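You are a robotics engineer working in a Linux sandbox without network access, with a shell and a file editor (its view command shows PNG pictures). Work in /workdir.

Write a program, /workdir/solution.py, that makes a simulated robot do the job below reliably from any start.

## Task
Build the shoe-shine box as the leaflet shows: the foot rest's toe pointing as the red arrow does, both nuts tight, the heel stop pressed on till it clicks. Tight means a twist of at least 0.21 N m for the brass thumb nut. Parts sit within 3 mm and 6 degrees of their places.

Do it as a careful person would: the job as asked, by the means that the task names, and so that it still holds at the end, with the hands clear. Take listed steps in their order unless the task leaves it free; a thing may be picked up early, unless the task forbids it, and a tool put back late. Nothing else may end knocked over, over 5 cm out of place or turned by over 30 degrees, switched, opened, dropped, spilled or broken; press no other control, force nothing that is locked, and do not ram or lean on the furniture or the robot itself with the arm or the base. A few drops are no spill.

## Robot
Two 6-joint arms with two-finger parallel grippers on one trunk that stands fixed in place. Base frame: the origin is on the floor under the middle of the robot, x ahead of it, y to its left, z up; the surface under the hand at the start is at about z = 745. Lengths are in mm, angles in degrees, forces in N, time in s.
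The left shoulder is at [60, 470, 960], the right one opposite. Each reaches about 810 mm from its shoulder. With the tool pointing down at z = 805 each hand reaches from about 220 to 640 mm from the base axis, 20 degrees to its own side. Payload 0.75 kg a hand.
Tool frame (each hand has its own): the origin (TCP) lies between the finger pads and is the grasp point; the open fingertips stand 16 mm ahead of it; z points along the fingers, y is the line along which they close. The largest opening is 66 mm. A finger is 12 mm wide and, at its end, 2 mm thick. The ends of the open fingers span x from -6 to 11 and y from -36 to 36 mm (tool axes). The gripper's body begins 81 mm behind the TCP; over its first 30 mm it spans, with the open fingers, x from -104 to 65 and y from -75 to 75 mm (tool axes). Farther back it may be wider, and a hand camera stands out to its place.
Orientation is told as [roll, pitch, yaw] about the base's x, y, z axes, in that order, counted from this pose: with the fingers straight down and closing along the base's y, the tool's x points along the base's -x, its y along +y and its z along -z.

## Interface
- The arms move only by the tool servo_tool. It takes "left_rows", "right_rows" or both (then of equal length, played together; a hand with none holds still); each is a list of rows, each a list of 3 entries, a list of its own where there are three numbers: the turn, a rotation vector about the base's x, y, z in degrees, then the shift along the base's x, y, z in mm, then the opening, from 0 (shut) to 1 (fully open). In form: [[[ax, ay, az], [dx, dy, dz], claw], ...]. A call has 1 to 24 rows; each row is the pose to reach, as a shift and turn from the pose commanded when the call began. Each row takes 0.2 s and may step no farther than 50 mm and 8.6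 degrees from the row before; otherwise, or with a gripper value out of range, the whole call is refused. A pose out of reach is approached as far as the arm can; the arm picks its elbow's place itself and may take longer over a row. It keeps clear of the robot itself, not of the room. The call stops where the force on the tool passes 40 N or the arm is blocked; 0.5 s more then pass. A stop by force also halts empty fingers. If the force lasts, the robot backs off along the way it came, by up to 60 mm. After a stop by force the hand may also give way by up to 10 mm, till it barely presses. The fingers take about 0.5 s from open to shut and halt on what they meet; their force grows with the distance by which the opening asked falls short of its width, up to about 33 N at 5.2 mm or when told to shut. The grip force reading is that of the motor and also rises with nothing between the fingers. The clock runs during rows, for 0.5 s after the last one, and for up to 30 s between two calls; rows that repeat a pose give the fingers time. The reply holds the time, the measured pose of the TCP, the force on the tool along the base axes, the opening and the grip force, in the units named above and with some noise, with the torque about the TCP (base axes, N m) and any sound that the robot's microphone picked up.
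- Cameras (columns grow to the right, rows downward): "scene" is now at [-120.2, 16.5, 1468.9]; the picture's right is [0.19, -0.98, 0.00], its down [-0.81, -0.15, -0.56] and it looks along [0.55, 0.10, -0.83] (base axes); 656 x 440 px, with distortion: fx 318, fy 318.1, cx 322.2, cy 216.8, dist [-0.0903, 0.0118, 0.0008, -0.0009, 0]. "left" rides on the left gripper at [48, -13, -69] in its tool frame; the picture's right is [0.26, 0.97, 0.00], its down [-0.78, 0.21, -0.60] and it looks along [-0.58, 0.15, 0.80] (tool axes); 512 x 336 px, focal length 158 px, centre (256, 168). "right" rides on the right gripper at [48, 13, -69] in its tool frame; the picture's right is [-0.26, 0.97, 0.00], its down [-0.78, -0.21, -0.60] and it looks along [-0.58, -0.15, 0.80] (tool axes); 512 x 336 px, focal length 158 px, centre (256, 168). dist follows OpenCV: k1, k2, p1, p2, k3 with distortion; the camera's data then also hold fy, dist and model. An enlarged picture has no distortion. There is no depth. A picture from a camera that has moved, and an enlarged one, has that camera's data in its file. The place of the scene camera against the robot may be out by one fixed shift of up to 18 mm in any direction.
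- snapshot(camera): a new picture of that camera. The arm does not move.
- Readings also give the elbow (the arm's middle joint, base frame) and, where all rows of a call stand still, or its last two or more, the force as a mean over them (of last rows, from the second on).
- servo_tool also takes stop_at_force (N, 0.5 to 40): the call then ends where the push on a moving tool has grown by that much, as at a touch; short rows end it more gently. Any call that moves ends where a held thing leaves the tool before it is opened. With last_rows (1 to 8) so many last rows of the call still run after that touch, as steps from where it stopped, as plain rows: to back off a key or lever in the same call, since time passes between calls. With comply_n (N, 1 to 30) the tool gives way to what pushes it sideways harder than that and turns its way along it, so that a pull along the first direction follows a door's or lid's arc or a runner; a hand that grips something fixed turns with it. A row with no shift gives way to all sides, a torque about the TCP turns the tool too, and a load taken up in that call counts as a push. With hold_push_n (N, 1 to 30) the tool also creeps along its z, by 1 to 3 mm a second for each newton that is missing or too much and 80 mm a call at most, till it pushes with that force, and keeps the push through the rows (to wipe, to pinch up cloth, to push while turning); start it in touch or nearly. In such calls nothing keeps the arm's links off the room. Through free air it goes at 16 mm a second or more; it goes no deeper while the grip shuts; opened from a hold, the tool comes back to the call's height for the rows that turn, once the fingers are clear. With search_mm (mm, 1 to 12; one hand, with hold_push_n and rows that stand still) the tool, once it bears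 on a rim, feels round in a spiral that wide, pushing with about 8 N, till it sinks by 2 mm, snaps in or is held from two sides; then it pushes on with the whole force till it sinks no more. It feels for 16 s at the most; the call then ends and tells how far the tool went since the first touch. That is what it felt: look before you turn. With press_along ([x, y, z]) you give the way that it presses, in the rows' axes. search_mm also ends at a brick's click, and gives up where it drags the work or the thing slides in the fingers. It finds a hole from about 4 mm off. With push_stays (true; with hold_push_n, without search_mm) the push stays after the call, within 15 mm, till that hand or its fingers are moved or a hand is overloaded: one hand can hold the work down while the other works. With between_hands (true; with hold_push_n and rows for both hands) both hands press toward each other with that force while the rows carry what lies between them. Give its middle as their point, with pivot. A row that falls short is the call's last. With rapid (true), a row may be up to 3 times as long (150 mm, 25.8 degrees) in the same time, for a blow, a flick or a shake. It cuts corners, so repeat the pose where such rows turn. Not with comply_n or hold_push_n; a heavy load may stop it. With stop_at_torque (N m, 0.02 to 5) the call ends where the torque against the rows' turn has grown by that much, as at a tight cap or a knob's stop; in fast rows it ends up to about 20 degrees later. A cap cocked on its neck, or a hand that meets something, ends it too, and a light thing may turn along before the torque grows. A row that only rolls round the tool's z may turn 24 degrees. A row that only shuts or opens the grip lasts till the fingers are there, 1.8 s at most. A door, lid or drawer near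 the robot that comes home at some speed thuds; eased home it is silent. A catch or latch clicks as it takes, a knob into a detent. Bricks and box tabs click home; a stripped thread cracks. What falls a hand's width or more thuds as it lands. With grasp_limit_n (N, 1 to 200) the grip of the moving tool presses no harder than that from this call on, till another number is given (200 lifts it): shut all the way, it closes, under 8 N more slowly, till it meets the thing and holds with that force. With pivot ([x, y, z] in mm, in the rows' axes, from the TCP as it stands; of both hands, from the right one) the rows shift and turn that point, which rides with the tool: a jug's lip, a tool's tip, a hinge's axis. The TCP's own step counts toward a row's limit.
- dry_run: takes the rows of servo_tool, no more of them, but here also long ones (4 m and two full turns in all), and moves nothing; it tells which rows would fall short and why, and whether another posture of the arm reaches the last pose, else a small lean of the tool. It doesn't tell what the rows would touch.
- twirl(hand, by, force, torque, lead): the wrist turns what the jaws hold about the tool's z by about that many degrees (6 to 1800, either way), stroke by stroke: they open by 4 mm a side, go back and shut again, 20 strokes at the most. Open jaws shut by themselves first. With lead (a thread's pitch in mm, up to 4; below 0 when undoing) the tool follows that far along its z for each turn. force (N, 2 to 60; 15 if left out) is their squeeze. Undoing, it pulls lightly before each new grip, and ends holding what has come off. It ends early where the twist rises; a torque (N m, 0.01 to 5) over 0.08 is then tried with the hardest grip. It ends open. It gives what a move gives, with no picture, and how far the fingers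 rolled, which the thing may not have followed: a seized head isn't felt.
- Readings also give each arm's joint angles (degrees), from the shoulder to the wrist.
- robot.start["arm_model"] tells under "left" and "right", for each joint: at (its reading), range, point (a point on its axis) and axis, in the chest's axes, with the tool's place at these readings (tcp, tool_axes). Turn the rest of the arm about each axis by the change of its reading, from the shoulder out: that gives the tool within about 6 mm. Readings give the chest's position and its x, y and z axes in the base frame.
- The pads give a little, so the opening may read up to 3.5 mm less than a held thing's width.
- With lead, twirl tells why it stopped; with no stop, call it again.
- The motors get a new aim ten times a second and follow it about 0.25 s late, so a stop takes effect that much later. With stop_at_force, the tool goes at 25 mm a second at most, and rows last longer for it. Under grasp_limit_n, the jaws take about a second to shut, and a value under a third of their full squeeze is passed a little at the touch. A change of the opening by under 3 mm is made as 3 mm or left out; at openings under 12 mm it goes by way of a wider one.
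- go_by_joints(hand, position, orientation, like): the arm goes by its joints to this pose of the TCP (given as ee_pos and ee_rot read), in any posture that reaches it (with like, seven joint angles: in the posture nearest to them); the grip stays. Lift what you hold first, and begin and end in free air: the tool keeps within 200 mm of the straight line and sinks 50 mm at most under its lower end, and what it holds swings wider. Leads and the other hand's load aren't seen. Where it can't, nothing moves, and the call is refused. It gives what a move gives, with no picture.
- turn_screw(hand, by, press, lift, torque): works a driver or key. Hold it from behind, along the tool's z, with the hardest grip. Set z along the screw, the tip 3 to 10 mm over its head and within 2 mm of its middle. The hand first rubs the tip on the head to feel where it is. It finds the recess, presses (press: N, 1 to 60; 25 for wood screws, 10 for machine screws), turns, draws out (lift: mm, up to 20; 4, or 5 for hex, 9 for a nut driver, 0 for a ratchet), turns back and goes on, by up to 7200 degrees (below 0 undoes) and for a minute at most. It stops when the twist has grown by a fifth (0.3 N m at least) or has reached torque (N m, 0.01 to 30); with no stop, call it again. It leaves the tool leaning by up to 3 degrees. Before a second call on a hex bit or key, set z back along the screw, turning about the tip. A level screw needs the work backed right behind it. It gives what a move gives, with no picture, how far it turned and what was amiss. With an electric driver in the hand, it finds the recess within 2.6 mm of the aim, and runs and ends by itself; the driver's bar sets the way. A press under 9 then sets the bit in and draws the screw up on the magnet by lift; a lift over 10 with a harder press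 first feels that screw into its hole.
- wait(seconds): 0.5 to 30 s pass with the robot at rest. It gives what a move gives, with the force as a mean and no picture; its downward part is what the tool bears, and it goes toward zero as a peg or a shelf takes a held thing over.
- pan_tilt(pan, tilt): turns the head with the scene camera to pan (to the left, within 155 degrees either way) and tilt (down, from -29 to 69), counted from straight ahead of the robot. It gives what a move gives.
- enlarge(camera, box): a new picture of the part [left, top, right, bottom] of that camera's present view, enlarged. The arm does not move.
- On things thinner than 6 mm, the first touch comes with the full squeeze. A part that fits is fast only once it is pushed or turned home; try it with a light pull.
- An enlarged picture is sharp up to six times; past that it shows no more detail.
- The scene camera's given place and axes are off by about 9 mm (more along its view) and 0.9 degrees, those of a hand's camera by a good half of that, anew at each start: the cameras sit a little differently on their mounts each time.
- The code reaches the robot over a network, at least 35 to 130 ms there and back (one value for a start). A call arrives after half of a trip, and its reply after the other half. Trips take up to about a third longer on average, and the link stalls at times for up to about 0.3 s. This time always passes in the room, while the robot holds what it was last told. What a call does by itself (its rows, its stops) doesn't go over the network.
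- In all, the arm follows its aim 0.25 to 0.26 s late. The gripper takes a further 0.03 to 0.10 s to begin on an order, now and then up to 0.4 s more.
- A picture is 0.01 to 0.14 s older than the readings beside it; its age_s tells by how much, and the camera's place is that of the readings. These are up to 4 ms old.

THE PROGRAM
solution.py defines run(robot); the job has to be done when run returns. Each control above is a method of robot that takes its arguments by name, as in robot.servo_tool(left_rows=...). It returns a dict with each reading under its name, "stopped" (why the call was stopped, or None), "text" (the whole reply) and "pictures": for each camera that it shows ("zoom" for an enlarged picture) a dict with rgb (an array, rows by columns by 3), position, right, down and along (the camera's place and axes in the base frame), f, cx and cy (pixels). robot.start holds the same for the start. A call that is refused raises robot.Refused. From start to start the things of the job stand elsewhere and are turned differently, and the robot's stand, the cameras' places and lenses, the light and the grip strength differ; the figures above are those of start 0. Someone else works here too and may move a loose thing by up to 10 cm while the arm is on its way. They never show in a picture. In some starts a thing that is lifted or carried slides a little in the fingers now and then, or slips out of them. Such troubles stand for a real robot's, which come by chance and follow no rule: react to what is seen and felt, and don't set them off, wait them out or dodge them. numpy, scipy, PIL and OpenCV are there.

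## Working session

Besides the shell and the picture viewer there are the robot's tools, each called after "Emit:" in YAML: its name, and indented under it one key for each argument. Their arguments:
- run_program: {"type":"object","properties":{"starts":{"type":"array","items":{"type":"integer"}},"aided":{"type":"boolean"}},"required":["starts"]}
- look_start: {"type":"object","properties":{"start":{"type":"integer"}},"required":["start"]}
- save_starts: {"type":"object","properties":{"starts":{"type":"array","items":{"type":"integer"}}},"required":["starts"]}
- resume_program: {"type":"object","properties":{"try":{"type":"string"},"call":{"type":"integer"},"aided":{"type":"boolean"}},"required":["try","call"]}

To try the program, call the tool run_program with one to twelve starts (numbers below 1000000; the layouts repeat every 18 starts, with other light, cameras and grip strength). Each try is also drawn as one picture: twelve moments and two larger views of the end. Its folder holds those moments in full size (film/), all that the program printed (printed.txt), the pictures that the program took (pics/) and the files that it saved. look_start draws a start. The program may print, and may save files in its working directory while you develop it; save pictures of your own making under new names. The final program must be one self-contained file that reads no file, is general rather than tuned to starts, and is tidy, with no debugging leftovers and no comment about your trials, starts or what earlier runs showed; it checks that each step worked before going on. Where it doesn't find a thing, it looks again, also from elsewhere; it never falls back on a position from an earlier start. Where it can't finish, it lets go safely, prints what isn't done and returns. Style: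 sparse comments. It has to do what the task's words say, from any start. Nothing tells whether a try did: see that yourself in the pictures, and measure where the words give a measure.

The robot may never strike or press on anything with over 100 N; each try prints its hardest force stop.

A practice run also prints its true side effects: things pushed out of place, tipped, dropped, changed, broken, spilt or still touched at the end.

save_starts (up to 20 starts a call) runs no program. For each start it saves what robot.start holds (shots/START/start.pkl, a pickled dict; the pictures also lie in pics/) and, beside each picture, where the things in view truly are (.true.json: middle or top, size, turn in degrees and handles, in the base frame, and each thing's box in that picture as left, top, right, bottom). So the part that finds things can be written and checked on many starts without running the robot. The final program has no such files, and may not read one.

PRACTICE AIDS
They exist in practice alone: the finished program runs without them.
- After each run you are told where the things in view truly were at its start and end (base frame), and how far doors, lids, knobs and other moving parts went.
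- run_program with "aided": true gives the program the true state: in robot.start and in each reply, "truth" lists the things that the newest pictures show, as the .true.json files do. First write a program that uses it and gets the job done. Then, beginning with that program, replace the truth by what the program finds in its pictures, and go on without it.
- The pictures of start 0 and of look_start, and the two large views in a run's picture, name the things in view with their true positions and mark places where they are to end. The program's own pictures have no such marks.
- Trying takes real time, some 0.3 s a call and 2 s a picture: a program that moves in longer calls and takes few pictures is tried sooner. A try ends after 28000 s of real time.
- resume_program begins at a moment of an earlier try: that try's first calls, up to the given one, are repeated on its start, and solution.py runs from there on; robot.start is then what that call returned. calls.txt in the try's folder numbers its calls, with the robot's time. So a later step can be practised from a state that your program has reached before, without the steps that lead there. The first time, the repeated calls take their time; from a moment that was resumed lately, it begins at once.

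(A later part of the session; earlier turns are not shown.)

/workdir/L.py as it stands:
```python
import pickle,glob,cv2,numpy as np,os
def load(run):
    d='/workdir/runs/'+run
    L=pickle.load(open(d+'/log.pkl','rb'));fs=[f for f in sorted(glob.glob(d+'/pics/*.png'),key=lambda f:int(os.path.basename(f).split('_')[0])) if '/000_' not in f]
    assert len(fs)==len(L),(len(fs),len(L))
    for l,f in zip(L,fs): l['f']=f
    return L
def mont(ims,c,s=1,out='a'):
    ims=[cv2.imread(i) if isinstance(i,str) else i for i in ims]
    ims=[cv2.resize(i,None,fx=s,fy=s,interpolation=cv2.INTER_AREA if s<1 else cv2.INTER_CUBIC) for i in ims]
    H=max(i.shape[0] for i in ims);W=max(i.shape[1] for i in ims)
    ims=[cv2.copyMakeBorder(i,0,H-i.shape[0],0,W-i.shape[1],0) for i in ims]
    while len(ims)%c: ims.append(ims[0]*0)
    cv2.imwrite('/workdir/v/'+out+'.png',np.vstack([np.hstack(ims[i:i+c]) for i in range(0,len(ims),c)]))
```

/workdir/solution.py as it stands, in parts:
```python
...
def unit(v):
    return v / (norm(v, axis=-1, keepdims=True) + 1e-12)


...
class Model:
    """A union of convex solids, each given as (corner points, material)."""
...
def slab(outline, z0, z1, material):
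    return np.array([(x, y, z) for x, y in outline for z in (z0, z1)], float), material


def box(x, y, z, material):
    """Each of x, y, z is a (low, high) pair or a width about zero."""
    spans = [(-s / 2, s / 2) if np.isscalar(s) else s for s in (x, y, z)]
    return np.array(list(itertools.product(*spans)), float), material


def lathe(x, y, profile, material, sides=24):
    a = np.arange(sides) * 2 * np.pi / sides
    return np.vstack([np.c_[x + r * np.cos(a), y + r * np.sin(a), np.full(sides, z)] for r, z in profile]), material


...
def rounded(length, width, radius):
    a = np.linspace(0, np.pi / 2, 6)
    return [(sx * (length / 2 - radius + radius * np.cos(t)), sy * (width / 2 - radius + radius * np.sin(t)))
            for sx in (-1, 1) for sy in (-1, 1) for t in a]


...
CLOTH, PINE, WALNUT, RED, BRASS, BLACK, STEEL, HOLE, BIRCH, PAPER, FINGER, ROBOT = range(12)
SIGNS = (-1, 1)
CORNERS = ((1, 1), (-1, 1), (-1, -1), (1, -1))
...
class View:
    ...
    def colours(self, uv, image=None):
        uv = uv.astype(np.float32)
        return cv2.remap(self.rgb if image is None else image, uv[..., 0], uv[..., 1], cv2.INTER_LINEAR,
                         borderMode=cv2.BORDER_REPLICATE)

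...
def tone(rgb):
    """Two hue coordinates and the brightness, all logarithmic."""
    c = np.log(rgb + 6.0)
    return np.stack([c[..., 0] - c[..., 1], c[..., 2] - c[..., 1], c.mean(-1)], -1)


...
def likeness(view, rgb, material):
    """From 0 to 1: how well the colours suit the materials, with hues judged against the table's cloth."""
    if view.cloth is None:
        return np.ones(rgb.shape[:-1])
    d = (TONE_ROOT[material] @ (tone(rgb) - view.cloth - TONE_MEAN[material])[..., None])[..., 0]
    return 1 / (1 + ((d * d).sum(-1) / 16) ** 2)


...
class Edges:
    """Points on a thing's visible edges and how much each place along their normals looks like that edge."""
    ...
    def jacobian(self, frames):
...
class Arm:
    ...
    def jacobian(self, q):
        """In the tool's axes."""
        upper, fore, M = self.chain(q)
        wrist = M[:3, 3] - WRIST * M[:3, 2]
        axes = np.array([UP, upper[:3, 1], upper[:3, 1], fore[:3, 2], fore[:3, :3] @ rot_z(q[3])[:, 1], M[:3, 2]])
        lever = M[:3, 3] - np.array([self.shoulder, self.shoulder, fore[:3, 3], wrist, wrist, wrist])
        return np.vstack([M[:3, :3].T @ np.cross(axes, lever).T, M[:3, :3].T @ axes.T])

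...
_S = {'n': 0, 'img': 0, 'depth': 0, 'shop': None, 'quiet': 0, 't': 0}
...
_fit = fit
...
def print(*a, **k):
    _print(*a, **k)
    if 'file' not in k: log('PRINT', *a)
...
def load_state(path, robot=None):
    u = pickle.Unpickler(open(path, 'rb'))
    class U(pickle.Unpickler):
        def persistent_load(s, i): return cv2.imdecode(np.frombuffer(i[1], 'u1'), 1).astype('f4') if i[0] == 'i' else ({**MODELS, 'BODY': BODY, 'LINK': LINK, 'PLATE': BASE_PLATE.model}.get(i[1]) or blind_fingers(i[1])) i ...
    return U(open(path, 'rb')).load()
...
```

View /workdir/v/a.png

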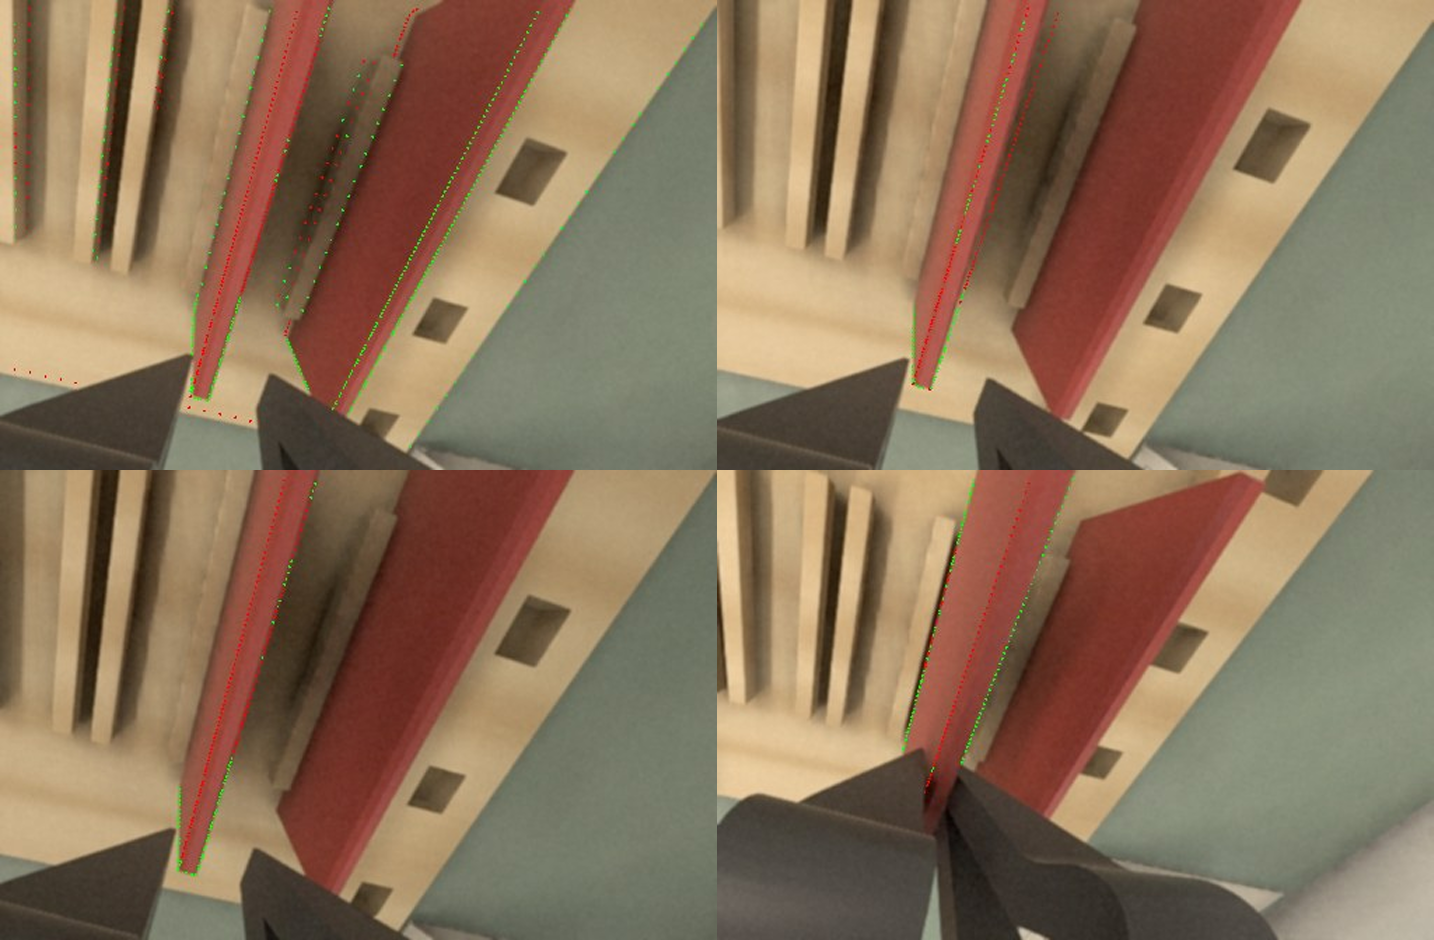

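```bash
cd /workdir && export OMP_NUM_THREADS=1 OPENBLAS_NUM_THREADS=1; cat x/dd.py | head -40; cat > t31.py <<'E'
from solution import *
import solution as S
pairs,free,things,reach=load_state('runs/017_start4/dump/278.pkl')
v=pairs[0][0]
t=[t for _,t in pairs if t.kind=='end wall'][0]
e=Edges(v,t,things,4)
for i in range(0,e.count,6):
    uv=e.uv[i]; a=e.across[i]
    o=e.offset[i,0]
    c=v.colours(np.array([[uv+(o-3)*a,uv+(o+3)*a]]))[0]
    print(uv.round(), e.material[:,i], 'w',e.weight[i,:2].round(2),'o',e.offset[i,:2].round(1), (tone(c)-v.cloth).round(2).tolist(), likeness(v,c,e.material[:,i]).round(2))
E
python3 t31.py
```

```text
exec(open('/workdir/x/dv2.py').read())
_t=open('/workdir/x/tail.py').read();exec(_t[_t.index('def load_state'):_t.index('def _checkpoint')])
def dump(run,n): return load_state('/workdir/runs/%s/dump/%03d.pkl'%(run,n))
def dumps(run): return [int(f[-7:-4]) for f in sorted(glob.glob('/workdir/runs/%s/dump/*.pkl'%run))]
def viewsof(pairs): return list(dict.fromkeys(v for v,_ in pairs))
def facing(v,W,p):
    "vertical plane through p (in frame W) facing the camera"
    P=apply(W,p);d=v.frame.world[:3,3]-P;d[2]=0;d=unit(d);return pose(P,np.c_[np.cross(UP,d),UP,d])
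[141. 211.] [8 3] w [0.54 0.  ] o [ 0.7 -4.5] [[0.30000001192092896, -0.17000000178813934, 4.5], [0.6499999761581421, -0.09000000357627869, 4.329999923706055]] [1.   0.52]
[231.  15.] [3 8] w [0.97 0.12] o [ 1.8 -1.2] [[0.9900000095367432, 0.0, 4.150000095367432], [0.33000001311302185, -0.18000000715255737, 4.380000114440918]] [0.99 0.97]
[223.  43.] [3 8] w [0.1 0. ] o [-0.9 -3.5] [[1.0, 0.009999999776482582, 4.289999961853027], [0.5899999737739563, -0.14000000059604645, 3.9200000762939453]] [0.97 0.01]
[215.  69.] [3 8] w [0.1 0. ] o [-0.8 -3.5] [[1.0199999809265137, 0.07000000029802322, 4.309999942779541], [0.6499999761581421, -0.10000000149011612, 3.799999952316284]] [0.91 0.01]
[208.  92.] [3 8] w [0.1 0. ] o [-0.8 -3.5] [[1.0499999523162842, 0.019999999552965164, 4.28000020980835], [0.6299999952316284, -0.20000000298023224, 3.740000009536743]] [0.97 0.01]
[201. 114.] [3 8] w [0.1 0. ] o [-0.8 -3.5] [[1.0199999809265137, 0.009999999776482582, 4.309999942779541], [0.6100000143051147, -0.14000000059604645, 3.700000047683716]] [0.97 0.01]
[195. 135.] [3 8] w [0.1 0. ] o [-0.6 -3.5] [[1.0199999809265137, 0.029999999329447746, 4.320000171661377], [0.550000011920929, -0.17000000178813934, 3.75]] [0.96 0.03]
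[189. 154.] [3 8] w [0.22 0.  ] o [-0.4 -3.5] [[1.0199999809265137, 0.019999999552965164, 4.289999961853027], [0.5299999713897705, -0.2199999988079071, 3.740000009536743]] [0.97 0.07]
[183. 172.] [3 8] w [0.12 0.  ] o [-0.7 -3.5] [[1.0099999904632568, 0.0, 4.309999942779541], [0.5199999809265137, -0.17000000178813934, 3.8499999046325684]] [0.96 0.05]
[178. 189.] [3 8] w [0.14 0.  ] o [-0.8 -3.5] [[0.9599999785423279, 0.009999999776482582, 4.360000133514404], [0.46000000834465027, -0.1599999964237213, 4.059999942779541]] [0.95 0.11]
[173. 205.] [3 8] w [0.18 0.  ] o [-1.2 -3.5] [[0.9900000095367432, 0.03999999910593033, 4.369999885559082], [0.4699999988079071, -0.1599999964237213, 4.190000057220459]] [0.93 0.08]
[168. 222.] [3 8] w [0.91 0.21] o [0.9 4.1] [[0.8899999856948853, 0.03999999910593033, 4.309999942779541], [0.2800000011920929, -0.1599999964237213, 4.690000057220459]] [0.89 1.  ]
[162. 241.] [3 8] w [0.94 0.3 ] o [ 0.6 -1.5] [[0.9200000166893005, 0.009999999776482582, 4.329999923706055], [0.25999999046325684, -0.1599999964237213, 4.840000152587891]] [0.94 1.  ]
[157. 258.] [3 8] w [0.92 0.  ] o [ 0.7 -3.5] [[0.9200000166893005, 0.009999999776482582, 4.340000152587891], [0.27000001072883606, -0.2199999988079071, 4.889999866485596]] [0.94 0.97]
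[151. 276.] [3 8] w [0.89 0.  ] o [ 0.5 -3.5] [[0.8999999761581421, 0.05999999865889549, 4.380000114440918], [0.25, -0.15000000596046448, 5.059999942779541]] [0.84 0.98]
[136. 276.] [3 8] w [0.91 0.05] o [-1.  4.] [[1.0800000429153442, -0.05999999865889549, 4.170000076293945], [0.25, -0.11999999731779099, 5.050000190734863]] [0.94 0.95]
[137. 244.] [3 8] w [0.63 0.  ] o [-0.7  4.1] [[0.7799999713897705, -0.10000000149011612, 4.389999866485596], [0.2800000011920929, -0.17000000178813934, 4.940000057220459]] [0.62 0.98]
[138. 226.] [3 8] w [0.6  0.13] o [-0.6  4. ] [[0.6700000166893005, -0.07999999821186066, 4.420000076293945], [0.25, -0.1599999964237213, 4.920000076293945]] [0.54 0.99]
[136. 282.] [3 8] w [0.21 0.  ] o [-0.5 -4.5] [[0.47999998927116394, -0.18000000715255737, 4.699999809265137], [0.27000001072883606, -0.1599999964237213, 5.010000228881836]] [0.11 0.97]
[141. 265.] [3 3] w [0.03 0.  ] o [ 2.9 -4.5] [[0.8500000238418579, -0.09000000357627869, 4.340000152587891], [0.28999999165534973, -0.07999999821186066, 4.539999961853027]] [0.76 0.1 ]
[145. 248.] [3 3] w [0.12 0.  ] o [-0.8 -4.5] [[1.1100000143051147, -0.009999999776482582, 4.21999979019165], [0.7599999904632568, -0.07999999821186066, 4.409999847412109]] [0.96 0.66]
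[150. 230.] [3 3] w [0.11 0.07] o [-1.  4.] [[1.0700000524520874, -0.009999999776482582, 4.25], [0.7699999809265137, -0.07000000029802322, 4.400000095367432]] [0.97 0.7 ]
[155. 214.] [3 3] w [0.12 0.  ] o [-1.2 -4.5] [[1.149999976158142, -0.029999999329447746, 4.170000076293945], [0.7900000214576721, -0.07999999821186066, 4.360000133514404]] [0.95 0.71]
[160. 196.] [3 3] w [0.12 0.  ] o [-1.2 -4.5] [[1.149999976158142, -0.019999999552965164, 4.179999828338623], [0.7900000214576721, -0.07999999821186066, 4.360000133514404]] [0.94 0.7 ]
[164. 179.] [3 3] w [0.12 0.  ] o [-1.1 -4.5] [[1.1299999952316284, -0.009999999776482582, 4.230000019073486], [0.8100000023841858, -0.07000000029802322, 4.369999885559082]] [0.95 0.77]
[169. 162.] [3 3] w [0.13 0.04] o [-1.6  1.6] [[1.1399999856948853, -0.019999999552965164, 4.190000057220459], [0.8299999833106995, -0.07000000029802322, 4.360000133514404]] [0.95 0.78]
[174. 143.] [3 3] w [0.13 0.07] o [-1.6  4.2] [[1.2300000190734863, -0.009999999776482582, 4.119999885559082], [0.8500000238418579, -0.07999999821186066, 4.329999923706055]] [0.92 0.78]
[180. 123.] [3 3] w [0.12 0.  ] o [-1.4 -3.5] [[1.149999976158142, -0.019999999552965164, 4.179999828338623], [0.8399999737739563, -0.07999999821186066, 4.349999904632568]] [0.94 0.78]
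[186. 102.] [3 3] w [0.11 0.  ] o [-1.7 -3.5] [[1.1200000047683716, -0.009999999776482582, 4.21999979019165], [0.8299999833106995, -0.07999999821186066, 4.349999904632568]] [0.95 0.76]
[192.  79.] [3 3] w [0.12 0.  ] o [-1.6 -3.5] [[1.090000033378601, -0.05000000074505806, 4.190000057220459], [0.8199999928474426, -0.10999999940395355, 4.360000133514404]] [0.94 0.64]
[199.  54.] [3 3] w [0.13 0.  ] o [-1.8 -3.5] [[1.1399999856948853, 0.009999999776482582, 4.199999809265137], [0.8299999833106995, -0.07000000029802322, 4.369999885559082]] [0.97 0.78]
[206.  27.] [3 3] w [0.13 0.  ] o [-2.3  3.2] [[1.159999966621399, -0.019999999552965164, 4.159999847412109], [0.800000011920929, -0.09000000357627869, 4.389999866485596]] [0.95 0.65]
```

```bash
cd /workdir && grep -v "fit#\|mv miss\|CK" runs/017_start14/log.txt | cut -c1-150 | awk '$1>=215' | head -50; echo; grep -v "fit#\|mv miss\|CK" runs/017_start2/log.txt | cut -c1-150 | grep -v "off \[" | awk '$1>=45 && $1<=260' | grep -v "inspect\|->\|let_go\|verify\|seat\|thread_in"
```

```text
 215   let_go L t364 c70
 218  approach L post(524.1 149.6 745.0 y150.5 t0.0) g(-4.0 -0.0 90.0 y0.0 t0.0) t367 c71
 219   inspect L post(524.1 149.6 745.0 y150.5 t0.0) t373 c71
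 220    -> True
 220   -> True
 220  pick L post(524.8 149.9 743.9 y150.4 t0.1) g(-4.0 -0.0 90.0 y0.0 t0.0) t373 c72
 229  insert L post (-112.0 -66.0 4.0 y180.0 t0.0) t383 c72
 234     off [1.2 1.5 7.8 0.2 -0.2 0.6]
 234   thread_in L (-112.0 -66.0 4.0 y180.0 t0.0) . t388 c73
 238      off [-3.1 -1.4 0.9 0.6 -2.0 -0.0]
 242      off [-0.4 -2.7 0.7 -0.7 -3.2 0.3]
 246      off [0.7 -2.8 0.6 -0.7 -1.9 0.4]
 250      off [0.2 0.5 -6.1 -0.3 0.0 0.0]
 250   seat L (-112.0 -66.0 4.0 y180.0 t0.0) t413 c76
 254      off [0.2 0.4 0.5 0.2 -0.3 0.2]
 254   let_go L floor(298.9 113.4 745.0 y-90.3 t0.0) t415 c77
 257   verify L post(233.0 225.7 749.5 y89.9 t0.4) post (-112.0 -66.0 4.0 y180.0 t0.0) t419 c77
 260      PLACED post [0.2 0.4 0.3 0.1 -0.3 0.0] 0.79
 260  approach L post(783.8 241.5 745.0 y-3.3 t0.0) g(-12.4 -0.0 80.5 y180.0 t60.0) t419 c78
 262   inspect L post(783.8 241.5 745.0 y-3.3 t0.0) t428 c78
 263    -> False
 263   -> False
 263  approach L post(781.0 242.3 745.2 y71.8 t0.1) g(0.0 7.5 88.2 y-90.0 t55.0) t428 c80
 265   inspect L post(781.0 242.3 745.2 y71.8 t0.1) t438 c80
 266    -> True
 266   -> True
 266  pick L post(778.4 244.2 745.1 y71.5 t0.1) g(0.0 7.5 88.2 y-90.0 t55.0) t438 c81
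 272  PRINT Setback: the fingers missed the post
 272  recover t446 c81
 272   resurvey t446 c81
 272    park L t446 c81
 274    park R t453 c81
 282    search t460 c82
 282  approach L post(786.2 244.1 745.1 y76.6 t0.1) g(0.0 7.5 96.2 y-90.0 t55.0) t460 c83
 284   inspect L post(786.2 244.1 745.1 y76.6 t0.1) t470 c83
 286    -> False
 286   -> False
 286  PRINT Setback: a post can't be taken
 286  recover t470 c85
 286   resurvey t470 c85
 286    park L t470 c85
 288    park R t479 c85
 294    search t479 c87
 294  PRINT Setback: a post can't be taken
 294  recover t479 c88
 294   resurvey t479 c88
 294    park L t479 c88
 294    park R t479 c88
 300    search t479 c89
 300  PRINT Setback: a post can't be taken

  50  search t84 c13
  50  bring_floor L t84 c13
  50   carry . . t84 c14
  71  approach L post(619.0 559.3 745.0 y46.6 t0.0) g(4.0 0.0 90.0 y0.0 t0.0) t123 c16
  73  approach L post(618.0 558.8 744.5 y139.8 t0.1) g(0.0 -4.0 90.0 y0.0 t0.0) t130 c18
  75  pick L post(618.1 559.2 743.9 y139.7 t0.2) g(0.0 -4.0 90.0 y0.0 t0.0) t133 c18
  81  insert L post (-112.0 -66.0 4.0 y180.0 t0.0) t140 c19
 107      PLACED post [-0.1 0.5 0.4 0.6 0.1 0.1] 0.81
 107  approach L post(627.9 198.1 745.0 y6.2 t0.0) g(-0.3 0.0 90.6 y0.0 t20.0) t170 c23
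 109  approach L post(629.0 197.8 744.2 y-176.5 t0.0) g(7.9 0.0 87.9 y0.0 t20.0) t176 c25
 112  pick L post(628.6 197.3 743.7 y-176.7 t0.1) g(7.9 0.0 87.9 y0.0 t20.0) t186 c25
 118  insert L post (-112.0 66.0 4.0 y90.0 t0.0) t192 c25
 146      PLACED post [0.3 -0.3 0.6 -0.1 0.2 0.1] 0.70
 146  approach L post(718.1 329.4 745.0 y20.4 t0.1) g(-2.5 0.0 90.4 y0.0 t30.0) t227 c30
 148  approach L post(717.9 330.7 744.6 y-56.7 t0.1) g(-10.8 -0.0 84.6 y180.0 t40.0) t231 c34
 151  pick L post(717.6 329.8 743.8 y-56.1 t0.1) g(-10.8 -0.0 84.6 y180.0 t40.0) t242 c34
 157  put L (600.0 550.0 745.0 y-90.0 t0.0) t248 c35
 164  approach L post(601.4 551.7 745.0 y-89.4 t0.0) g(0.0 4.0 90.0 y0.0 t0.0) t258 c35
 166  pick L post(601.8 552.2 744.3 y-89.6 t0.1) g(0.0 4.0 90.0 y0.0 t0.0) t264 c36
 172  insert L post (112.0 -66.0 4.0 y-90.0 t0.0) t271 c36
 192      PLACED post [0.2 0.2 1.8 0.0 -0.3 0.2] 0.70
 192  approach L post(811.9 336.2 745.0 y35.4 t0.0) g(-6.0 5.1 116.9 y-40.0 t57.0) t292 c41
 195  PRINT Setback: a post can't be taken
 195  recover t301 c43
 195   resurvey t301 c43
 195    park L t301 c43
 197    park R t310 c44
 205    search t317 c46
 205  approach L post(813.7 336.2 745.0 y57.6 t0.0) g(-6.1 10.6 110.2 y120.0 t57.0) t317 c48
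 208  approach L post(813.4 336.0 744.3 y-28.7 t0.2) g(-12.1 -2.1 110.2 y-170.0 t57.0) t331 c50
 212  pick L post(813.9 336.1 743.7 y-29.2 t0.3) g(-12.1 -2.1 110.2 y-170.0 t57.0) t346 c51
 218  put L (650.0 550.0 745.0 y-75.0 t0.0) t353 c51
 225  approach L post(654.0 554.6 745.0 y-74.8 t0.0) g(0.0 1.9 98.5 y90.0 t10.0) t365 c51
 227  pick L post(651.9 558.0 743.9 y-75.7 t0.1) g(0.0 1.9 98.5 y90.0 t10.0) t371 c52
 233  insert L post (112.0 66.0 4.0 y0.0 t0.0) t377 c52
 260      PLACED post [0.1 0.1 0.8 -0.2 0.0 -0.2] 0.71
 260  approach L side wall(447.7 352.5 751.1 y89.7 t0.4) g(-15.0 -0.0 53.0 y0.0 t0.0) t412 c57
```

```bash
cd /workdir && grep -v "fit#\|CK" runs/017_start4/log.txt | cut -c1-150 | awk '$1>=448' | grep -v "inspect\|->" | head -70; grep "PLACED" runs/017_start*/log.txt | cut -c1-120
```

```text
 448  insert L end wall (-119.5 0.0 18.0 y-90.0 t0.0) t615 c122
 453     off [-0.2 -12.6 14.7 -1.1 0.7 -0.2]
 454     mv miss [-0.53  0.31  0.7 ] [0.13 0.25 0.05] F [-1.7  2.9 -1.4] w 4.9
 454   thread_in L (-119.5 0.0 18.0 y-90.0 t0.0) . t624 c124
 459      off [-0.2 -0.2 -7.6 -0.2 -0.2 -0.0]
 459   seat L (-119.5 0.0 18.0 y-90.0 t0.0) t631 c125
 460      mv miss [ 3.54 -1.45  7.4 ] [-0.5  -0.24  0.43] F [ 1.   1.  17.1] w 4.9
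 463      off [-1.6 -0.2 4.6 -0.9 -1.4 -0.2]
 467      off [-4.9 -0.1 5.3 -1.2 -1.1 -0.8]
 471      off [-3.5 -1.4 3.0 -0.9 -4.2 0.1]
 475      off [-6.2 0.8 8.8 -0.4 -3.4 -0.1]
 479      off [-18.5 2.1 11.7 1.1 0.2 -0.4]
 480    STOPPED servo_tool stopped in row 12 (left hand): the force on the tool passed its limit at 43 N (the readings are from after the stop); the c
 480  PRINT Setback: the left arm was stopped: stopped in row 12 (left hand): the force on the tool passed its limit at 43 N (the readings are from af
 480  recover t664 c134
 481   resurvey t666 c134
 481    park L t666 c134
 483    park R t672 c134
 491    search t679 c135
 491  go_on_with L t679 c135
 491   insert L end wall (119.5 0.0 18.0 y-90.0 t0.0) t679 c135
 500      off [3.9 18.3 14.7 3.8 -2.4 -0.6]
 501      mv miss [ 3.49 -4.63  2.12] [-1.01 -0.32  0.21] F [ 4.2 -6.1 -0.1] w 4.9
 501    thread_in L (119.5 0.0 18.0 y-90.0 t0.0) . t700 c137
 506       off [0.1 6.8 1.7 0.5 1.4 -0.4]
 511       off [4.2 5.5 -0.7 3.1 -0.8 1.0]
 516       off [7.0 7.9 -4.5 5.2 -8.9 2.7]
 520       off [4.8 7.7 -1.5 2.0 -2.1 1.3]
 524       off [3.4 1.5 -4.1 0.1 0.3 -2.4]
 524    seat L (119.5 0.0 18.0 y-90.0 t0.0) t742 c146
 525       mv miss [ 18.28 -10.55  37.76] [-2.82 -2.93 -1.07] F [-0.2  3.1 24.7] w 5.2
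 528       off [-15.8 8.1 27.7 0.3 5.8 -1.8]
 532       off [-10.2 1.1 9.6 1.4 0.8 -1.0]
 536       off [-12.3 0.8 9.0 1.4 1.7 -0.7]
 540       off [-10.2 0.5 5.9 1.3 -0.0 -0.6]
 544       off [-8.1 -0.3 4.3 0.7 -1.7 -0.2]
 545    let_go L floor(305.3 116.6 745.7 y-84.7 t0.7) t776 c153
 548    verify L end wall(326.6 -1.6 767.1 y-174.2 t1.5) end wall (119.5 0.0 18.0 y-90.0 t0.0) t780 c153
 551       PLACED end wall [-9.9 0.1 0.7 -0.8 1.4 -0.7] 0.26
 551      NOT ACCEPTED
 551  approach L end wall(325.1 -1.6 764.0 y-175.3 t2.3) g(-20.0 -0.0 81.0 y0.0 t0.0) t780 c156
 554  PRINT Setback: the floor is not where it was
 554  recover t785 c163
 554   resurvey t785 c163
 554    park L t785 c163
 556    park R t800 c163
 564    search t806 c172
 566     park L t820 c178
 602  approach L end wall(630.9 405.4 748.8 y90.6 t0.1) g(-20.0 -0.0 81.0 y0.0 t0.0) t929 c240
 605  PRINT Setback: the rack is not where it was
 605  recover t938 c245
 605   resurvey t938 c245
 605    park L t938 c245
 607    park R t950 c245
 614    search t954 c257
 616     park L t970 c261
 652  approach L end wall(629.8 404.1 750.8 y90.5 t0.1) g(-20.0 -0.0 81.0 y0.0 t0.0) t1074 c315
 655  PRINT Setback: the rack is not where it was
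 655  recover t1080 c321
 655   resurvey t1080 c321
 655    park L t1080 c321
 657    park R t1092 c321
 664    search t1096 c333
 666     park L t1112 c339
 702  approach L end wall(629.8 404.2 750.8 y90.5 t0.1) g(-20.0 -0.0 81.0 y0.0 t0.0) t1202 c379
 705  PRINT Setback: the rack is not where it was
 705  recover t1209 c382
 705   resurvey t1209 c382
 705    park L t1209 c382
 707    park R t1219 c382
runs/017_start0/log.txt: 116      PLACED post [0.3 0.1 1.0 -0.4 -0.1 -0.1] 0.73
runs/017_start0/log.txt: 143      PLACED post [-0.2 0.0 0.6 -0.0 0.2 -0.1] 0.75
runs/017_start0/log.txt: 178      PLACED post [-0.1 0.4 0.7 -0.1 -0.1 -0.4] 0.72
runs/017_start0/log.txt: 217      PLACED post [0.2 0.0 0.3 -0.0 -0.1 -0.1] 0.78
runs/017_start0/log.txt: 250      PLACED side wall [-0.4 -1.2 -0.5 -1.4 -0.3 0.4] 0.61
runs/017_start0/log.txt: 286      PLACED side wall [-0.5 -1.8 -0.2 -1.6 -0.4 0.1] 0.58
runs/017_start0/log.txt: 333      PLACED end wall [-12.5 0.5 4.9 0.1 -0.2 0.0] 0.27
runs/017_start14/log.txt: 156      PLACED post [0.5 -0.2 1.7 -0.1 -0.2 0.2] 0.79
runs/017_start14/log.txt: 190      PLACED post [-0.1 -0.2 0.7 -0.4 -0.1 -0.4] 0.75
runs/017_start14/log.txt: 260      PLACED post [0.2 0.4 0.3 0.1 -0.3 0.0] 0.79
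runs/017_start2/log.txt: 107      PLACED post [-0.1 0.5 0.4 0.6 0.1 0.1] 0.81
runs/017_start2/log.txt: 146      PLACED post [0.3 -0.3 0.6 -0.1 0.2 0.1] 0.70
runs/017_start2/log.txt: 192      PLACED post [0.2 0.2 1.8 0.0 -0.3 0.2] 0.70
runs/017_start2/log.txt: 260      PLACED post [0.1 0.1 0.8 -0.2 0.0 -0.2] 0.71
runs/017_start2/log.txt: 288      PLACED side wall [0.0 -1.8 -0.3 -1.5 -0.1 -0.1] 0.60
runs/017_start2/log.txt: 324      PLACED side wall [0.1 -0.9 -0.4 -1.6 -0.2 0.2] 0.63
runs/017_start2/log.txt: 370      PLACED end wall [-26.4 0.8 16.4 0.6 4.0 3.5] 0.07
runs/017_start4/log.txt: 125      PLACED post [0.1 0.0 1.9 0.2 -0.2 -90.0] 0.67
runs/017_start4/log.txt: 175      PLACED post [0.1 0.0 2.0 0.2 -0.0 -90.1] 0.63
runs/017_start4/log.txt: 204      PLACED post [0.6 -0.4 1.9 0.1 -0.2 0.0] 0.75
runs/017_start4/log.txt: 234      PLACED post [0.1 0.6 0.7 0.3 0.1 -0.1] 0.75
runs/017_start4/log.txt: 273      PLACED post [-0.3 0.4 0.5 -0.1 0.3 -0.0] 0.70
runs/017_start4/log.txt: 326      PLACED post [0.2 -0.2 1.1 -0.2 -0.0 -0.4] 0.71
runs/017_start4/log.txt: 362      PLACED side wall [-0.9 -2.1 -0.3 -2.2 -0.1 0.1] 0.51
runs/017_start4/log.txt: 410      PLACED side wall [-0.4 -1.7 -0.6 -1.7 -0.7 0.7] 0.52
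runs/017_start4/log.txt: 551       PLACED end wall [-9.9 0.1 0.7 -0.8 1.4 -0.7] 0.26
```

```bash
cd /workdir && ls shots | head -30; ls shots/0/pics; python3 - <<'E'
import json,glob
d=json.load(open(glob.glob('/workdir/shots/0/pics/*scene*.true.json')[0]))
d=d if isinstance(d,list) else d.get('things',d)
for t in d: print({k:v for k,v in t.items() if k!='box'})
E
grep -n "TABLE_Z" src/*.py | wc -l
```

```text
0
1
10
11
12
13
14
15
16
17
2
3
4
5
6
7
8
9
000_left.json
000_left.png
000_left.true.json
000_right.json
000_right.png
000_right.true.json
000_scene.json
000_scene.png
000_scene.true.json
{'name': 'shine box floor', 'centre': [450.0, 6.0, 817.0], 'size': [280.0, 190.0, 143.0], 'yaw': 5.0, 'tilt': 0, 'foot_top_z': [745.0, 888.0]}
{'name': 'grooved corner post', 'centre': [634.0, 198.0, 800.0], 'size': [28.0, 28.0, 110.0], 'yaw': -123.0, 'tilt': 0, 'foot_top_z': [745.0, 855.0]}
{'name': 'grooved corner post', 'centre': [731.0, 453.0, 800.0], 'size': [28.0, 28.0, 110.0], 'yaw': -158.0, 'tilt': 0, 'foot_top_z': [745.0, 855.0]}
{'name': 'grooved corner post', 'centre': [424.0, 205.0, 800.0], 'size': [28.0, 28.0, 110.0], 'yaw': -22.0, 'tilt': 0, 'foot_top_z': [745.0, 855.0]}
{'name': 'grooved corner post', 'centre': [529.0, 477.0, 806.0], 'size': [28.0, 28.0, 110.0], 'yaw': 8.0, 'tilt': 0, 'foot_top_z': [751.0, 861.0]}
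{'name': 'notched side wall', 'centre': [451.0, 390.0, 778.0], 'size': [209.0, 6.0, 55.0], 'yaw': -90.0, 'tilt': 0, 'foot_top_z': [751.0, 806.0]}
{'name': 'tall end wall', 'centre': [545.0, 390.0, 792.0], 'size': [117.0, 6.0, 83.0], 'yaw': -90.0, 'tilt': 0, 'foot_top_z': [751.0, 834.0]}
{'name': 'notched side wall', 'centre': [498.0, 390.0, 778.0], 'size': [209.0, 6.0, 55.0], 'yaw': -90.0, 'tilt': 0, 'foot_top_z': [751.0, 806.0]}
{'name': 'tall end wall', 'centre': [592.0, 390.0, 792.0], 'size': [117.0, 6.0, 83.0], 'yaw': -90.0, 'tilt': 0, 'foot_top_z': [751.0, 834.0]}
{'name': 'eared divider', 'centre': [404.0, 390.0, 778.0], 'size': [163.0, 6.0, 55.0], 'yaw': -90.0, 'tilt': 0, 'foot_top_z': [751.0, 806.0]}
{'name': 'cross rail', 'centre': [637.0, -339.0, 752.0], 'size': [28.0, 160.0, 14.0], 'yaw': 96.0, 'tilt': 0, 'foot_top_z': [745.0, 759.0]}
{'name': 'turned pillar', 'centre': [390.0, -298.0, 767.0], 'size': [28.0, 28.0, 45.0], 'yaw': -83.0, 'tilt': 0, 'foot_top_z': [745.0, 790.0]}
{'name': 'cross rail', 'centre': [513.0, -398.0, 752.0], 'size': [28.0, 160.0, 14.0], 'yaw': -87.0, 'tilt': 0, 'foot_top_z': [745.0, 759.0]}
{'name': 'turned pillar', 'centre': [475.0, -336.0, 767.0], 'size': [28.0, 28.0, 45.0], 'yaw': 180.0, 'tilt': 0, 'foot_top_z': [745.0, 790.0]}
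{'name': 'long bridge bar', 'centre': [463.0, -159.0, 757.0], 'size': [256.0, 40.0, 25.0], 'yaw': -3.0, 'tilt': 0, 'foot_top_z': [745.0, 770.0]}
{'name': 'sole-shaped foot rest', 'centre': [708.0, -248.0, 756.0], 'size': [195.0, 59.0, 22.0], 'yaw': -175.0, 'tilt': 0, 'foot_top_z': [745.0, 767.0]}
24
```

```bash
cd /workdir && cut -c1-200 runs/017_start4/log.txt | awk '$1>=88 && $1<=204' | grep -v "mv miss\|CK" | grep -v "fit#.*| T\[[^]]*\]$" | cut -c1-170 | grep -v "off \[" | head -70
```

```text
  90   fit#58 floo:0.81/585 post:0.61/554 | T[-0.4 -0.3 -2.1 0.3 -0.4 0.1] post[-0.1 0.0 0.6 0.3 0.1 0.2] floo[-0.6 0.4 -0.0 0.0 0.0 -0.1]
  90   thread_in L (112.0 -66.0 4.0 y-90.0 t0.0) . t156 c20
  94    fit#61 floo:0.75/647 post:0.60/390 | T[0.5 -0.1 -1.6 0.4 -0.3 0.3] post[-0.1 -1.8 0.0 -1.3 0.1 0.1] floo[-0.5 0.4 -0.0 0.0 0.0 -0.1]
  98    fit#64 floo:0.75/639 post:0.60/403 | T[0.6 0.0 -1.5 0.3 -0.5 0.3] post[-0.2 -2.4 0.1 -1.7 0.2 0.2] floo[-0.4 0.3 -0.0 0.0 0.0 -0.1]
  98   seat L (112.0 -66.0 4.0 y-90.0 t0.0) t169 c21
 102    fit#67 floo:0.76/599 post:0.58/426 | T[0.9 -0.2 -1.2 0.2 -0.5 0.2] post[0.1 -2.8 0.2 -2.0 -0.1 -0.0] floo[-0.2 0.3 -0.0 -0.0 0.0 -0.0]
 106    fit#70 floo:0.78/599 post:0.58/497 | T[0.7 0.1 -1.4 0.2 -0.4 0.2] post[-0.0 -2.0 0.4 -1.4 0.0 0.0] floo[0.1 0.2 -0.0 -0.0 0.0 -0.0]
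 110    fit#73 floo:0.80/604 post:0.59/384 | T[0.6 0.0 -1.3 0.2 -0.4 0.3] post[0.3 -4.7 0.7 -3.2 -0.2 0.1] floo[0.0 0.1 -0.0 -0.0 0.0 -0.0]
 114    fit#76 floo:0.80/617 post:0.62/394 | T[0.4 0.2 -1.5 0.4 -0.3 0.3] post[-0.0 -4.4 0.5 -3.0 0.1 0.0] floo[-0.1 0.1 -0.0 0.0 0.0 -0.0]
 118    fit#79 floo:0.80/629 post:0.64/404 | T[0.3 0.2 -1.6 0.4 -0.3 0.3] post[0.3 -5.6 0.5 -4.1 -0.3 -0.0] floo[0.0 0.0 -0.0 0.0 0.0 -0.0]
 119   let_go L floor(302.0 115.2 745.0 y-90.6 t0.0) t194 c24
 122   verify L post(235.2 -2.4 751.3 y179.5 t1.1) post (112.0 -66.0 4.0 y-90.0 t0.0) t197 c24
 125    fit#82 floo:0.82/669 post:0.67/590 | T[0.0 0.5 -1.5 0.3 -0.3 0.1] post[6.2 0.4 -0.3 0.5 -1.1 -0.1] floo[0.3 -0.3 -0.0 0.0 0.0 0.0]
 125      PLACED post [0.1 0.0 1.9 0.2 -0.2 -90.0] 0.67
 125     NOT ACCEPTED
 125  approach L post(234.7 3.4 750.9 y89.4 t0.2) g(-4.0 -0.0 90.0 y0.0 t0.0) t197 c26
 126   inspect L post(234.7 3.4 750.9 y89.4 t0.2) t200 c26
 127    fit#83 floo:0.76/349 post:0.53/191 | floo[-0.1 -0.0 -0.2 0.2 0.4 0.1]
 127    fit#84 floo:0.76/183 post:0.63/187 | floo[-0.1 0.1 -0.1 0.0 0.1 0.0]
 127    fit#85 floo:0.76/183 post:0.64/185 | T[-0.0 0.1 0.1 0.1 -0.0 0.0] floo[-0.0 -0.3 0.0 0.0 0.0 0.0] post[-0.3 0.3 -0.4 0.1 -0.0 0.2]
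 127    -> False
 127   -> False
 127  approach L post(234.9 3.2 749.0 y179.8 t0.4) g(0.0 4.0 90.0 y0.0 t0.0) t200 c27
 128   inspect L post(234.9 3.2 749.0 y179.8 t0.4) t202 c27
 129    fit#86 floo:0.76/182 post:0.65/182 | floo[0.5 0.3 0.1 0.1 -0.1 -0.1]
 129    fit#87 floo:0.76/182 post:0.65/182 | floo[0.0 0.0 0.0 0.0 -0.0 0.0]
 129    fit#88 floo:0.77/181 post:0.65/183 | T[0.0 0.0 0.1 -0.0 -0.0 0.0] floo[0.0 -0.0 0.0 -0.0 -0.0 0.0] post[-0.0 -0.0 -0.1 -0.0 0.0 -0.1]
 129    -> True
 129   -> True
 129  pick L post(235.2 2.7 748.9 y179.6 t0.3) g(0.0 4.0 90.0 y0.0 t0.0) t202 c27
 135   fit#89 post:0.59/199 | post[1.0 -1.1 -0.5 -0.3 -0.9 0.1]
 135  insert L post (112.0 -66.0 4.0 y-90.0 t0.0) t208 c27
 137   fit#90 post:0.64/200 | post[-0.0 -0.0 0.0 0.0 0.0 0.1]
 140   fit#93 floo:0.77/738 post:0.62/447 | T[0.3 -0.2 -0.9 -0.1 -0.1 0.3] post[-0.1 0.0 0.6 0.2 0.2 0.2] floo[-0.1 0.2 -0.0 -0.0 -0.0 -0.0]
 140   thread_in L (112.0 -66.0 4.0 y-90.0 t0.0) . t209 c28
 144    fit#96 floo:0.78/706 post:0.63/432 | T[0.4 -0.2 -0.5 -0.1 -0.0 0.3] post[-0.7 -2.6 0.3 -1.8 0.5 0.2] floo[-0.4 0.2 -0.0 -0.0 -0.0 -0.0]
 148    fit#99 floo:0.76/641 post:0.59/435 | T[0.5 0.1 -0.3 -0.0 -0.0 0.3] post[0.0 -1.6 0.1 -1.0 0.0 -0.0] floo[-0.2 0.1 -0.0 -0.0 -0.0 -0.0]
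 148   seat L (112.0 -66.0 4.0 y-90.0 t0.0) t222 c29
 152    fit#102 floo:0.76/596 post:0.59/412 | T[0.5 -0.0 -0.0 -0.2 -0.1 0.3] post[0.2 -2.1 0.1 -1.5 -0.1 0.0] floo[-0.2 0.1 -0.0 -0.0 0.0 0.0]
 156    fit#105 floo:0.78/592 post:0.59/492 | T[0.6 0.2 -0.2 -0.1 -0.1 0.3] post[0.2 -2.2 0.3 -1.5 -0.1 -0.0] floo[0.1 0.1 0.0 -0.0 -0.0 -0.0]
 160    fit#108 floo:0.79/600 post:0.60/384 | T[0.6 0.2 0.1 -0.1 0.0 0.3] post[0.2 -3.8 0.6 -2.6 -0.1 0.1] floo[0.0 0.0 0.0 -0.0 -0.0 -0.0]
 164    fit#111 floo:0.80/612 post:0.60/385 | T[0.8 0.3 -0.0 -0.0 0.1 0.4] post[0.1 -3.5 0.3 -2.5 -0.0 0.0] floo[-0.3 0.1 -0.0 -0.0 -0.0 -0.0]
 168    fit#114 floo:0.80/627 post:0.63/405 | T[0.7 0.2 -0.0 -0.0 0.0 0.3] post[0.3 -5.4 0.6 -3.9 -0.2 -0.0] floo[-0.2 0.1 -0.0 -0.0 -0.0 -0.0]
 169   let_go L floor(302.6 115.8 744.9 y-90.5 t0.6) t246 c32
 172   verify L post(235.8 -1.5 749.9 y179.5 t1.1) post (112.0 -66.0 4.0 y-90.0 t0.0) t250 c32
 175    fit#117 floo:0.82/627 post:0.63/505 | T[1.0 0.4 -0.5 -0.0 0.0 0.2] post[5.8 0.3 -0.2 0.4 -1.1 -0.1] floo[-0.2 0.0 -0.0 -0.0 -0.0 0.0]
 175      PLACED post [0.1 0.0 2.0 0.2 -0.0 -90.1] 0.63
 175     NOT ACCEPTED
 175  approach L post(235.6 4.4 749.6 y89.4 t0.3) g(-4.0 -0.0 90.0 y0.0 t0.0) t250 c33
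 176   inspect L post(235.6 4.4 749.6 y89.4 t0.3) t252 c33
 177    fit#118 floo:0.78/175 post:0.54/191 | floo[1.2 -0.6 0.1 -0.0 0.1 0.3]
 177    fit#119 floo:0.76/182 post:0.64/184 | floo[-0.0 0.0 0.1 -0.0 0.0 -0.0]
 177    fit#120 floo:0.77/183 post:0.64/187 | T[-0.0 0.0 0.3 0.1 -0.0 0.0] floo[-0.1 -0.1 0.0 0.0 -0.0 -0.1] post[-0.3 0.4 -0.6 0.0 -0.1 0.1]
 177    -> False
 177   -> False
 177  approach L post(235.5 2.6 748.9 y179.6 t0.3) g(0.0 4.0 90.0 y0.0 t0.0) t252 c35
 178   inspect L post(235.5 2.6 748.9 y179.6 t0.3) t254 c35
 179    fit#121 floo:0.78/180 post:0.67/183 | floo[-0.1 -0.2 0.0 0.0 -0.0 -0.0]
 179    fit#122 floo:0.78/179 post:0.67/183 | floo[0.0 0.0 0.0 0.0 -0.0 0.0]
 179    fit#123 floo:0.78/180 post:0.66/182 | T[0.0 -0.0 0.1 -0.1 -0.0 -0.0] floo[0.0 0.1 0.0 -0.0 0.0 0.0] post[-0.0 -0.0 0.3 0.1 0.1 0.1]
 179    -> True
 179   -> True
 179  pick L post(235.4 2.7 749.2 y179.8 t0.3) g(0.0 4.0 90.0 y0.0 t0.0) t254 c35
 185   fit#124 post:0.62/200 | post[0.5 -0.7 -1.0 -0.5 -0.5 0.1]
 185  insert L post (112.0 -66.0 4.0 y-90.0 t0.0) t261 c35
 187   fit#125 post:0.60/200 | post[-0.0 0.0 0.0 -0.0 0.0 0.0]
 190   fit#128 floo:0.80/558 post:0.60/478 | T[0.5 -0.1 -1.3 0.0 0.1 0.3] post[-0.1 -0.0 0.6 0.2 0.1 0.0] floo[-0.4 0.2 -0.0 -0.0 -0.0 -0.0]
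 190   thread_in L (112.0 -66.0 4.0 y-90.0 t0.0) . t262 c36
 194    fit#131 floo:0.74/618 post:0.56/390 | T[0.1 -0.1 0.0 -0.2 0.1 0.1] post[-0.2 -1.5 -0.6 -1.3 0.0 -0.0] floo[0.0 -0.1 0.0 -0.0 0.0 0.0]
 194   seat L (112.0 -66.0 4.0 y-90.0 t0.0) t268 c37
```

```bash
cd /workdir && export OMP_NUM_THREADS=1 OPENBLAS_NUM_THREADS=1; cat x/dv2.py | head -30; cat > t32.py <<'E'
from solution import *
import solution as S, glob, re
S._S['quiet']=1
def mk(z0,top):
    return Model(slab(rounded(280, 190, 8), z0, 18, PINE),
                   slab([(40.7, -94.9), (40.7, -77.5), (60, -86.2)], 17.9, 18.02, STEEL),
                   *[box((112 * a - 8.2, 112 * a + 8.2), (66 * b - 8.2, 66 * b + 8.2), (17.9, 18.02), HOLE) for a, b in CORNERS],
                   *[lathe(112 * a, 0, [(2.9, 18), (2.9, top-2), (2, top)], STEEL, 16) for a in SIGNS])
bot=[];top=[]
for run in ('017_start0','017_start2','017_start14','017_start4'):
    for f in sorted(glob.glob('runs/%s/dump/*.pkl'%run))[:45]:
        pairs,free,things,reach=load_state(f)
        fl=[t for _,t in pairs if t.kind=='floor']
        if not fl or len({id(v) for v,_ in pairs})<3: continue
        fl=fl[0]
        S._fit(pairs,free,things,reach)
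        for k,v in enumerate(dict.fromkeys(v for v,_ in pairs)):
            e=Edges(v,fl,things,10,3000)
            if not e.count: continue
            P=fl.model.points[e.index]; st=unit(fl.model.steps[e.index])
            J=e.jacobian([fl])[:,2]
            for sel,out in (((P[:,2]<0.01),bot),((P[:,2]>139.9)&(abs(st[:,2])<0.3),top)):
                s=sel&(abs(J)>0.6)&(e.weight[:,0]>0.3)
                if s.sum()>2: out.append((k,np.median(e.offset[s,0]/J[s])))
for n,o in (('bot',bot),('top',top)):
    o=np.array(o)
    for k in range(3): print(n,k,np.percentile(o[o[:,0]==k,1],[10,25,50,75,90]) if (o[:,0]==k).any() else None,(o[:,0]==k).sum())
E
python3 t32.py; ls runs/004_start0/pics | wc -l
```

```text
import sys,json,time,pickle,os;sys.path.insert(0,'/workdir')
import glob
for _f in sorted(glob.glob('/workdir/src/*.py')): exec(compile(open(_f).read(),_f,'exec'))
from L import load,mont
np.set_printoptions(precision=2,suppress=True,linewidth=170)
U6=np.array([1,1,1,DEG,DEG,DEG])
RUNS=['006_start%d'%s for s in range(12)]+['007_start%d'%s for s in range(12,18)]
MOUNTS=pickle.load(open('/workdir/x/mounts.pkl','rb'))
def truth(s): return json.load(open('/workdir/shots/%d/pics/000_scene.true.json'%s))['things']
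def picof(l): return {**l['pic'],'rgb':cv2.imread(l['f'])[:,:,::-1]}
def camof(l):
    p=l['pic'];R=np.c_[p['right'],p['down'],p['along']];u,_,v=np.linalg.svd(R);return pose(p['position'],u@v)
def tcp(l,h): return pose(l['read'][h+'_ee_pos'],Rotation.from_euler('xyz',l['read'][h+'_ee_rot'],degrees=True).as_matrix()@DOWN)
def draw(v,es,s=1):
    o=cv2.resize((255*(np.clip(v.rgb[:,:,::-1],0,255)/255)**.75).astype('u1'),None,fx=s,fy=s,interpolation=cv2.INTER_CUBIC)
    for e in es:
        if e.view is v and e.count:
            g=(e.weight*np.exp(-.5*(e.offset/1.3)**2)).max(1)
            for u,k in zip(e.uv,g): cv2.circle(o,tuple(np.round(((u+.5)*s-.5)*16).astype(int)),8,(0,255,0) if k>.3 else (0,0,255),-1,cv2.LINE_8,4)
    return o
def rect(v,M,x,y,s=4,grid=10):
    X,Y=np.meshgrid(np.arange(x[0],x[1],1/s),np.arange(y[1],y[0],-1/s))
    o=(255*(np.clip(v.colours(v.pixels(apply(M,np.stack([X,Y,X*0],-1))))[:,:,::-1],0,255)/255.)**.7).astype('u1').copy()
    for g in range(-1000,1000,grid):
        if x[0]<=g<x[1]: u=int(round((g-x[0])*s));o[::3,u]=(255,255,0);cv2.putText(o,str(g),(u+1,10),0,.33,(255,255,255))
        if y[0]<g<=y[1]: w=int(round((y[1]-g)*s));o[w,::3]=(255,255,0);cv2.putText(o,str(g),(1,w-1),0,.33,(255,255,255))
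    return o
KIND={'floor':'floor','post':'post','side':'side wall','tall end':'end wall','divider':'divider','rail':'rail','bridge':'bridge','pillar':'pillar','rest':'foot rest','nut':'nut','heel':'heel stop'}
def kindof(n): return [v for k,v in KIND.items() if k in n][0]
def truthposes(s):
bot 0 [0.15 0.2  0.33 0.36 0.47] 5
bot 1 None 0
bot 2 [0.25 0.3  0.34 0.41 0.45] 9
top 0 None 0
top 1 [-2.56 -2.21 -0.58 -0.16  0.01] 86
top 2 [-2.34 -1.65 -1.16 -0.71 -0.44] 36
132
```

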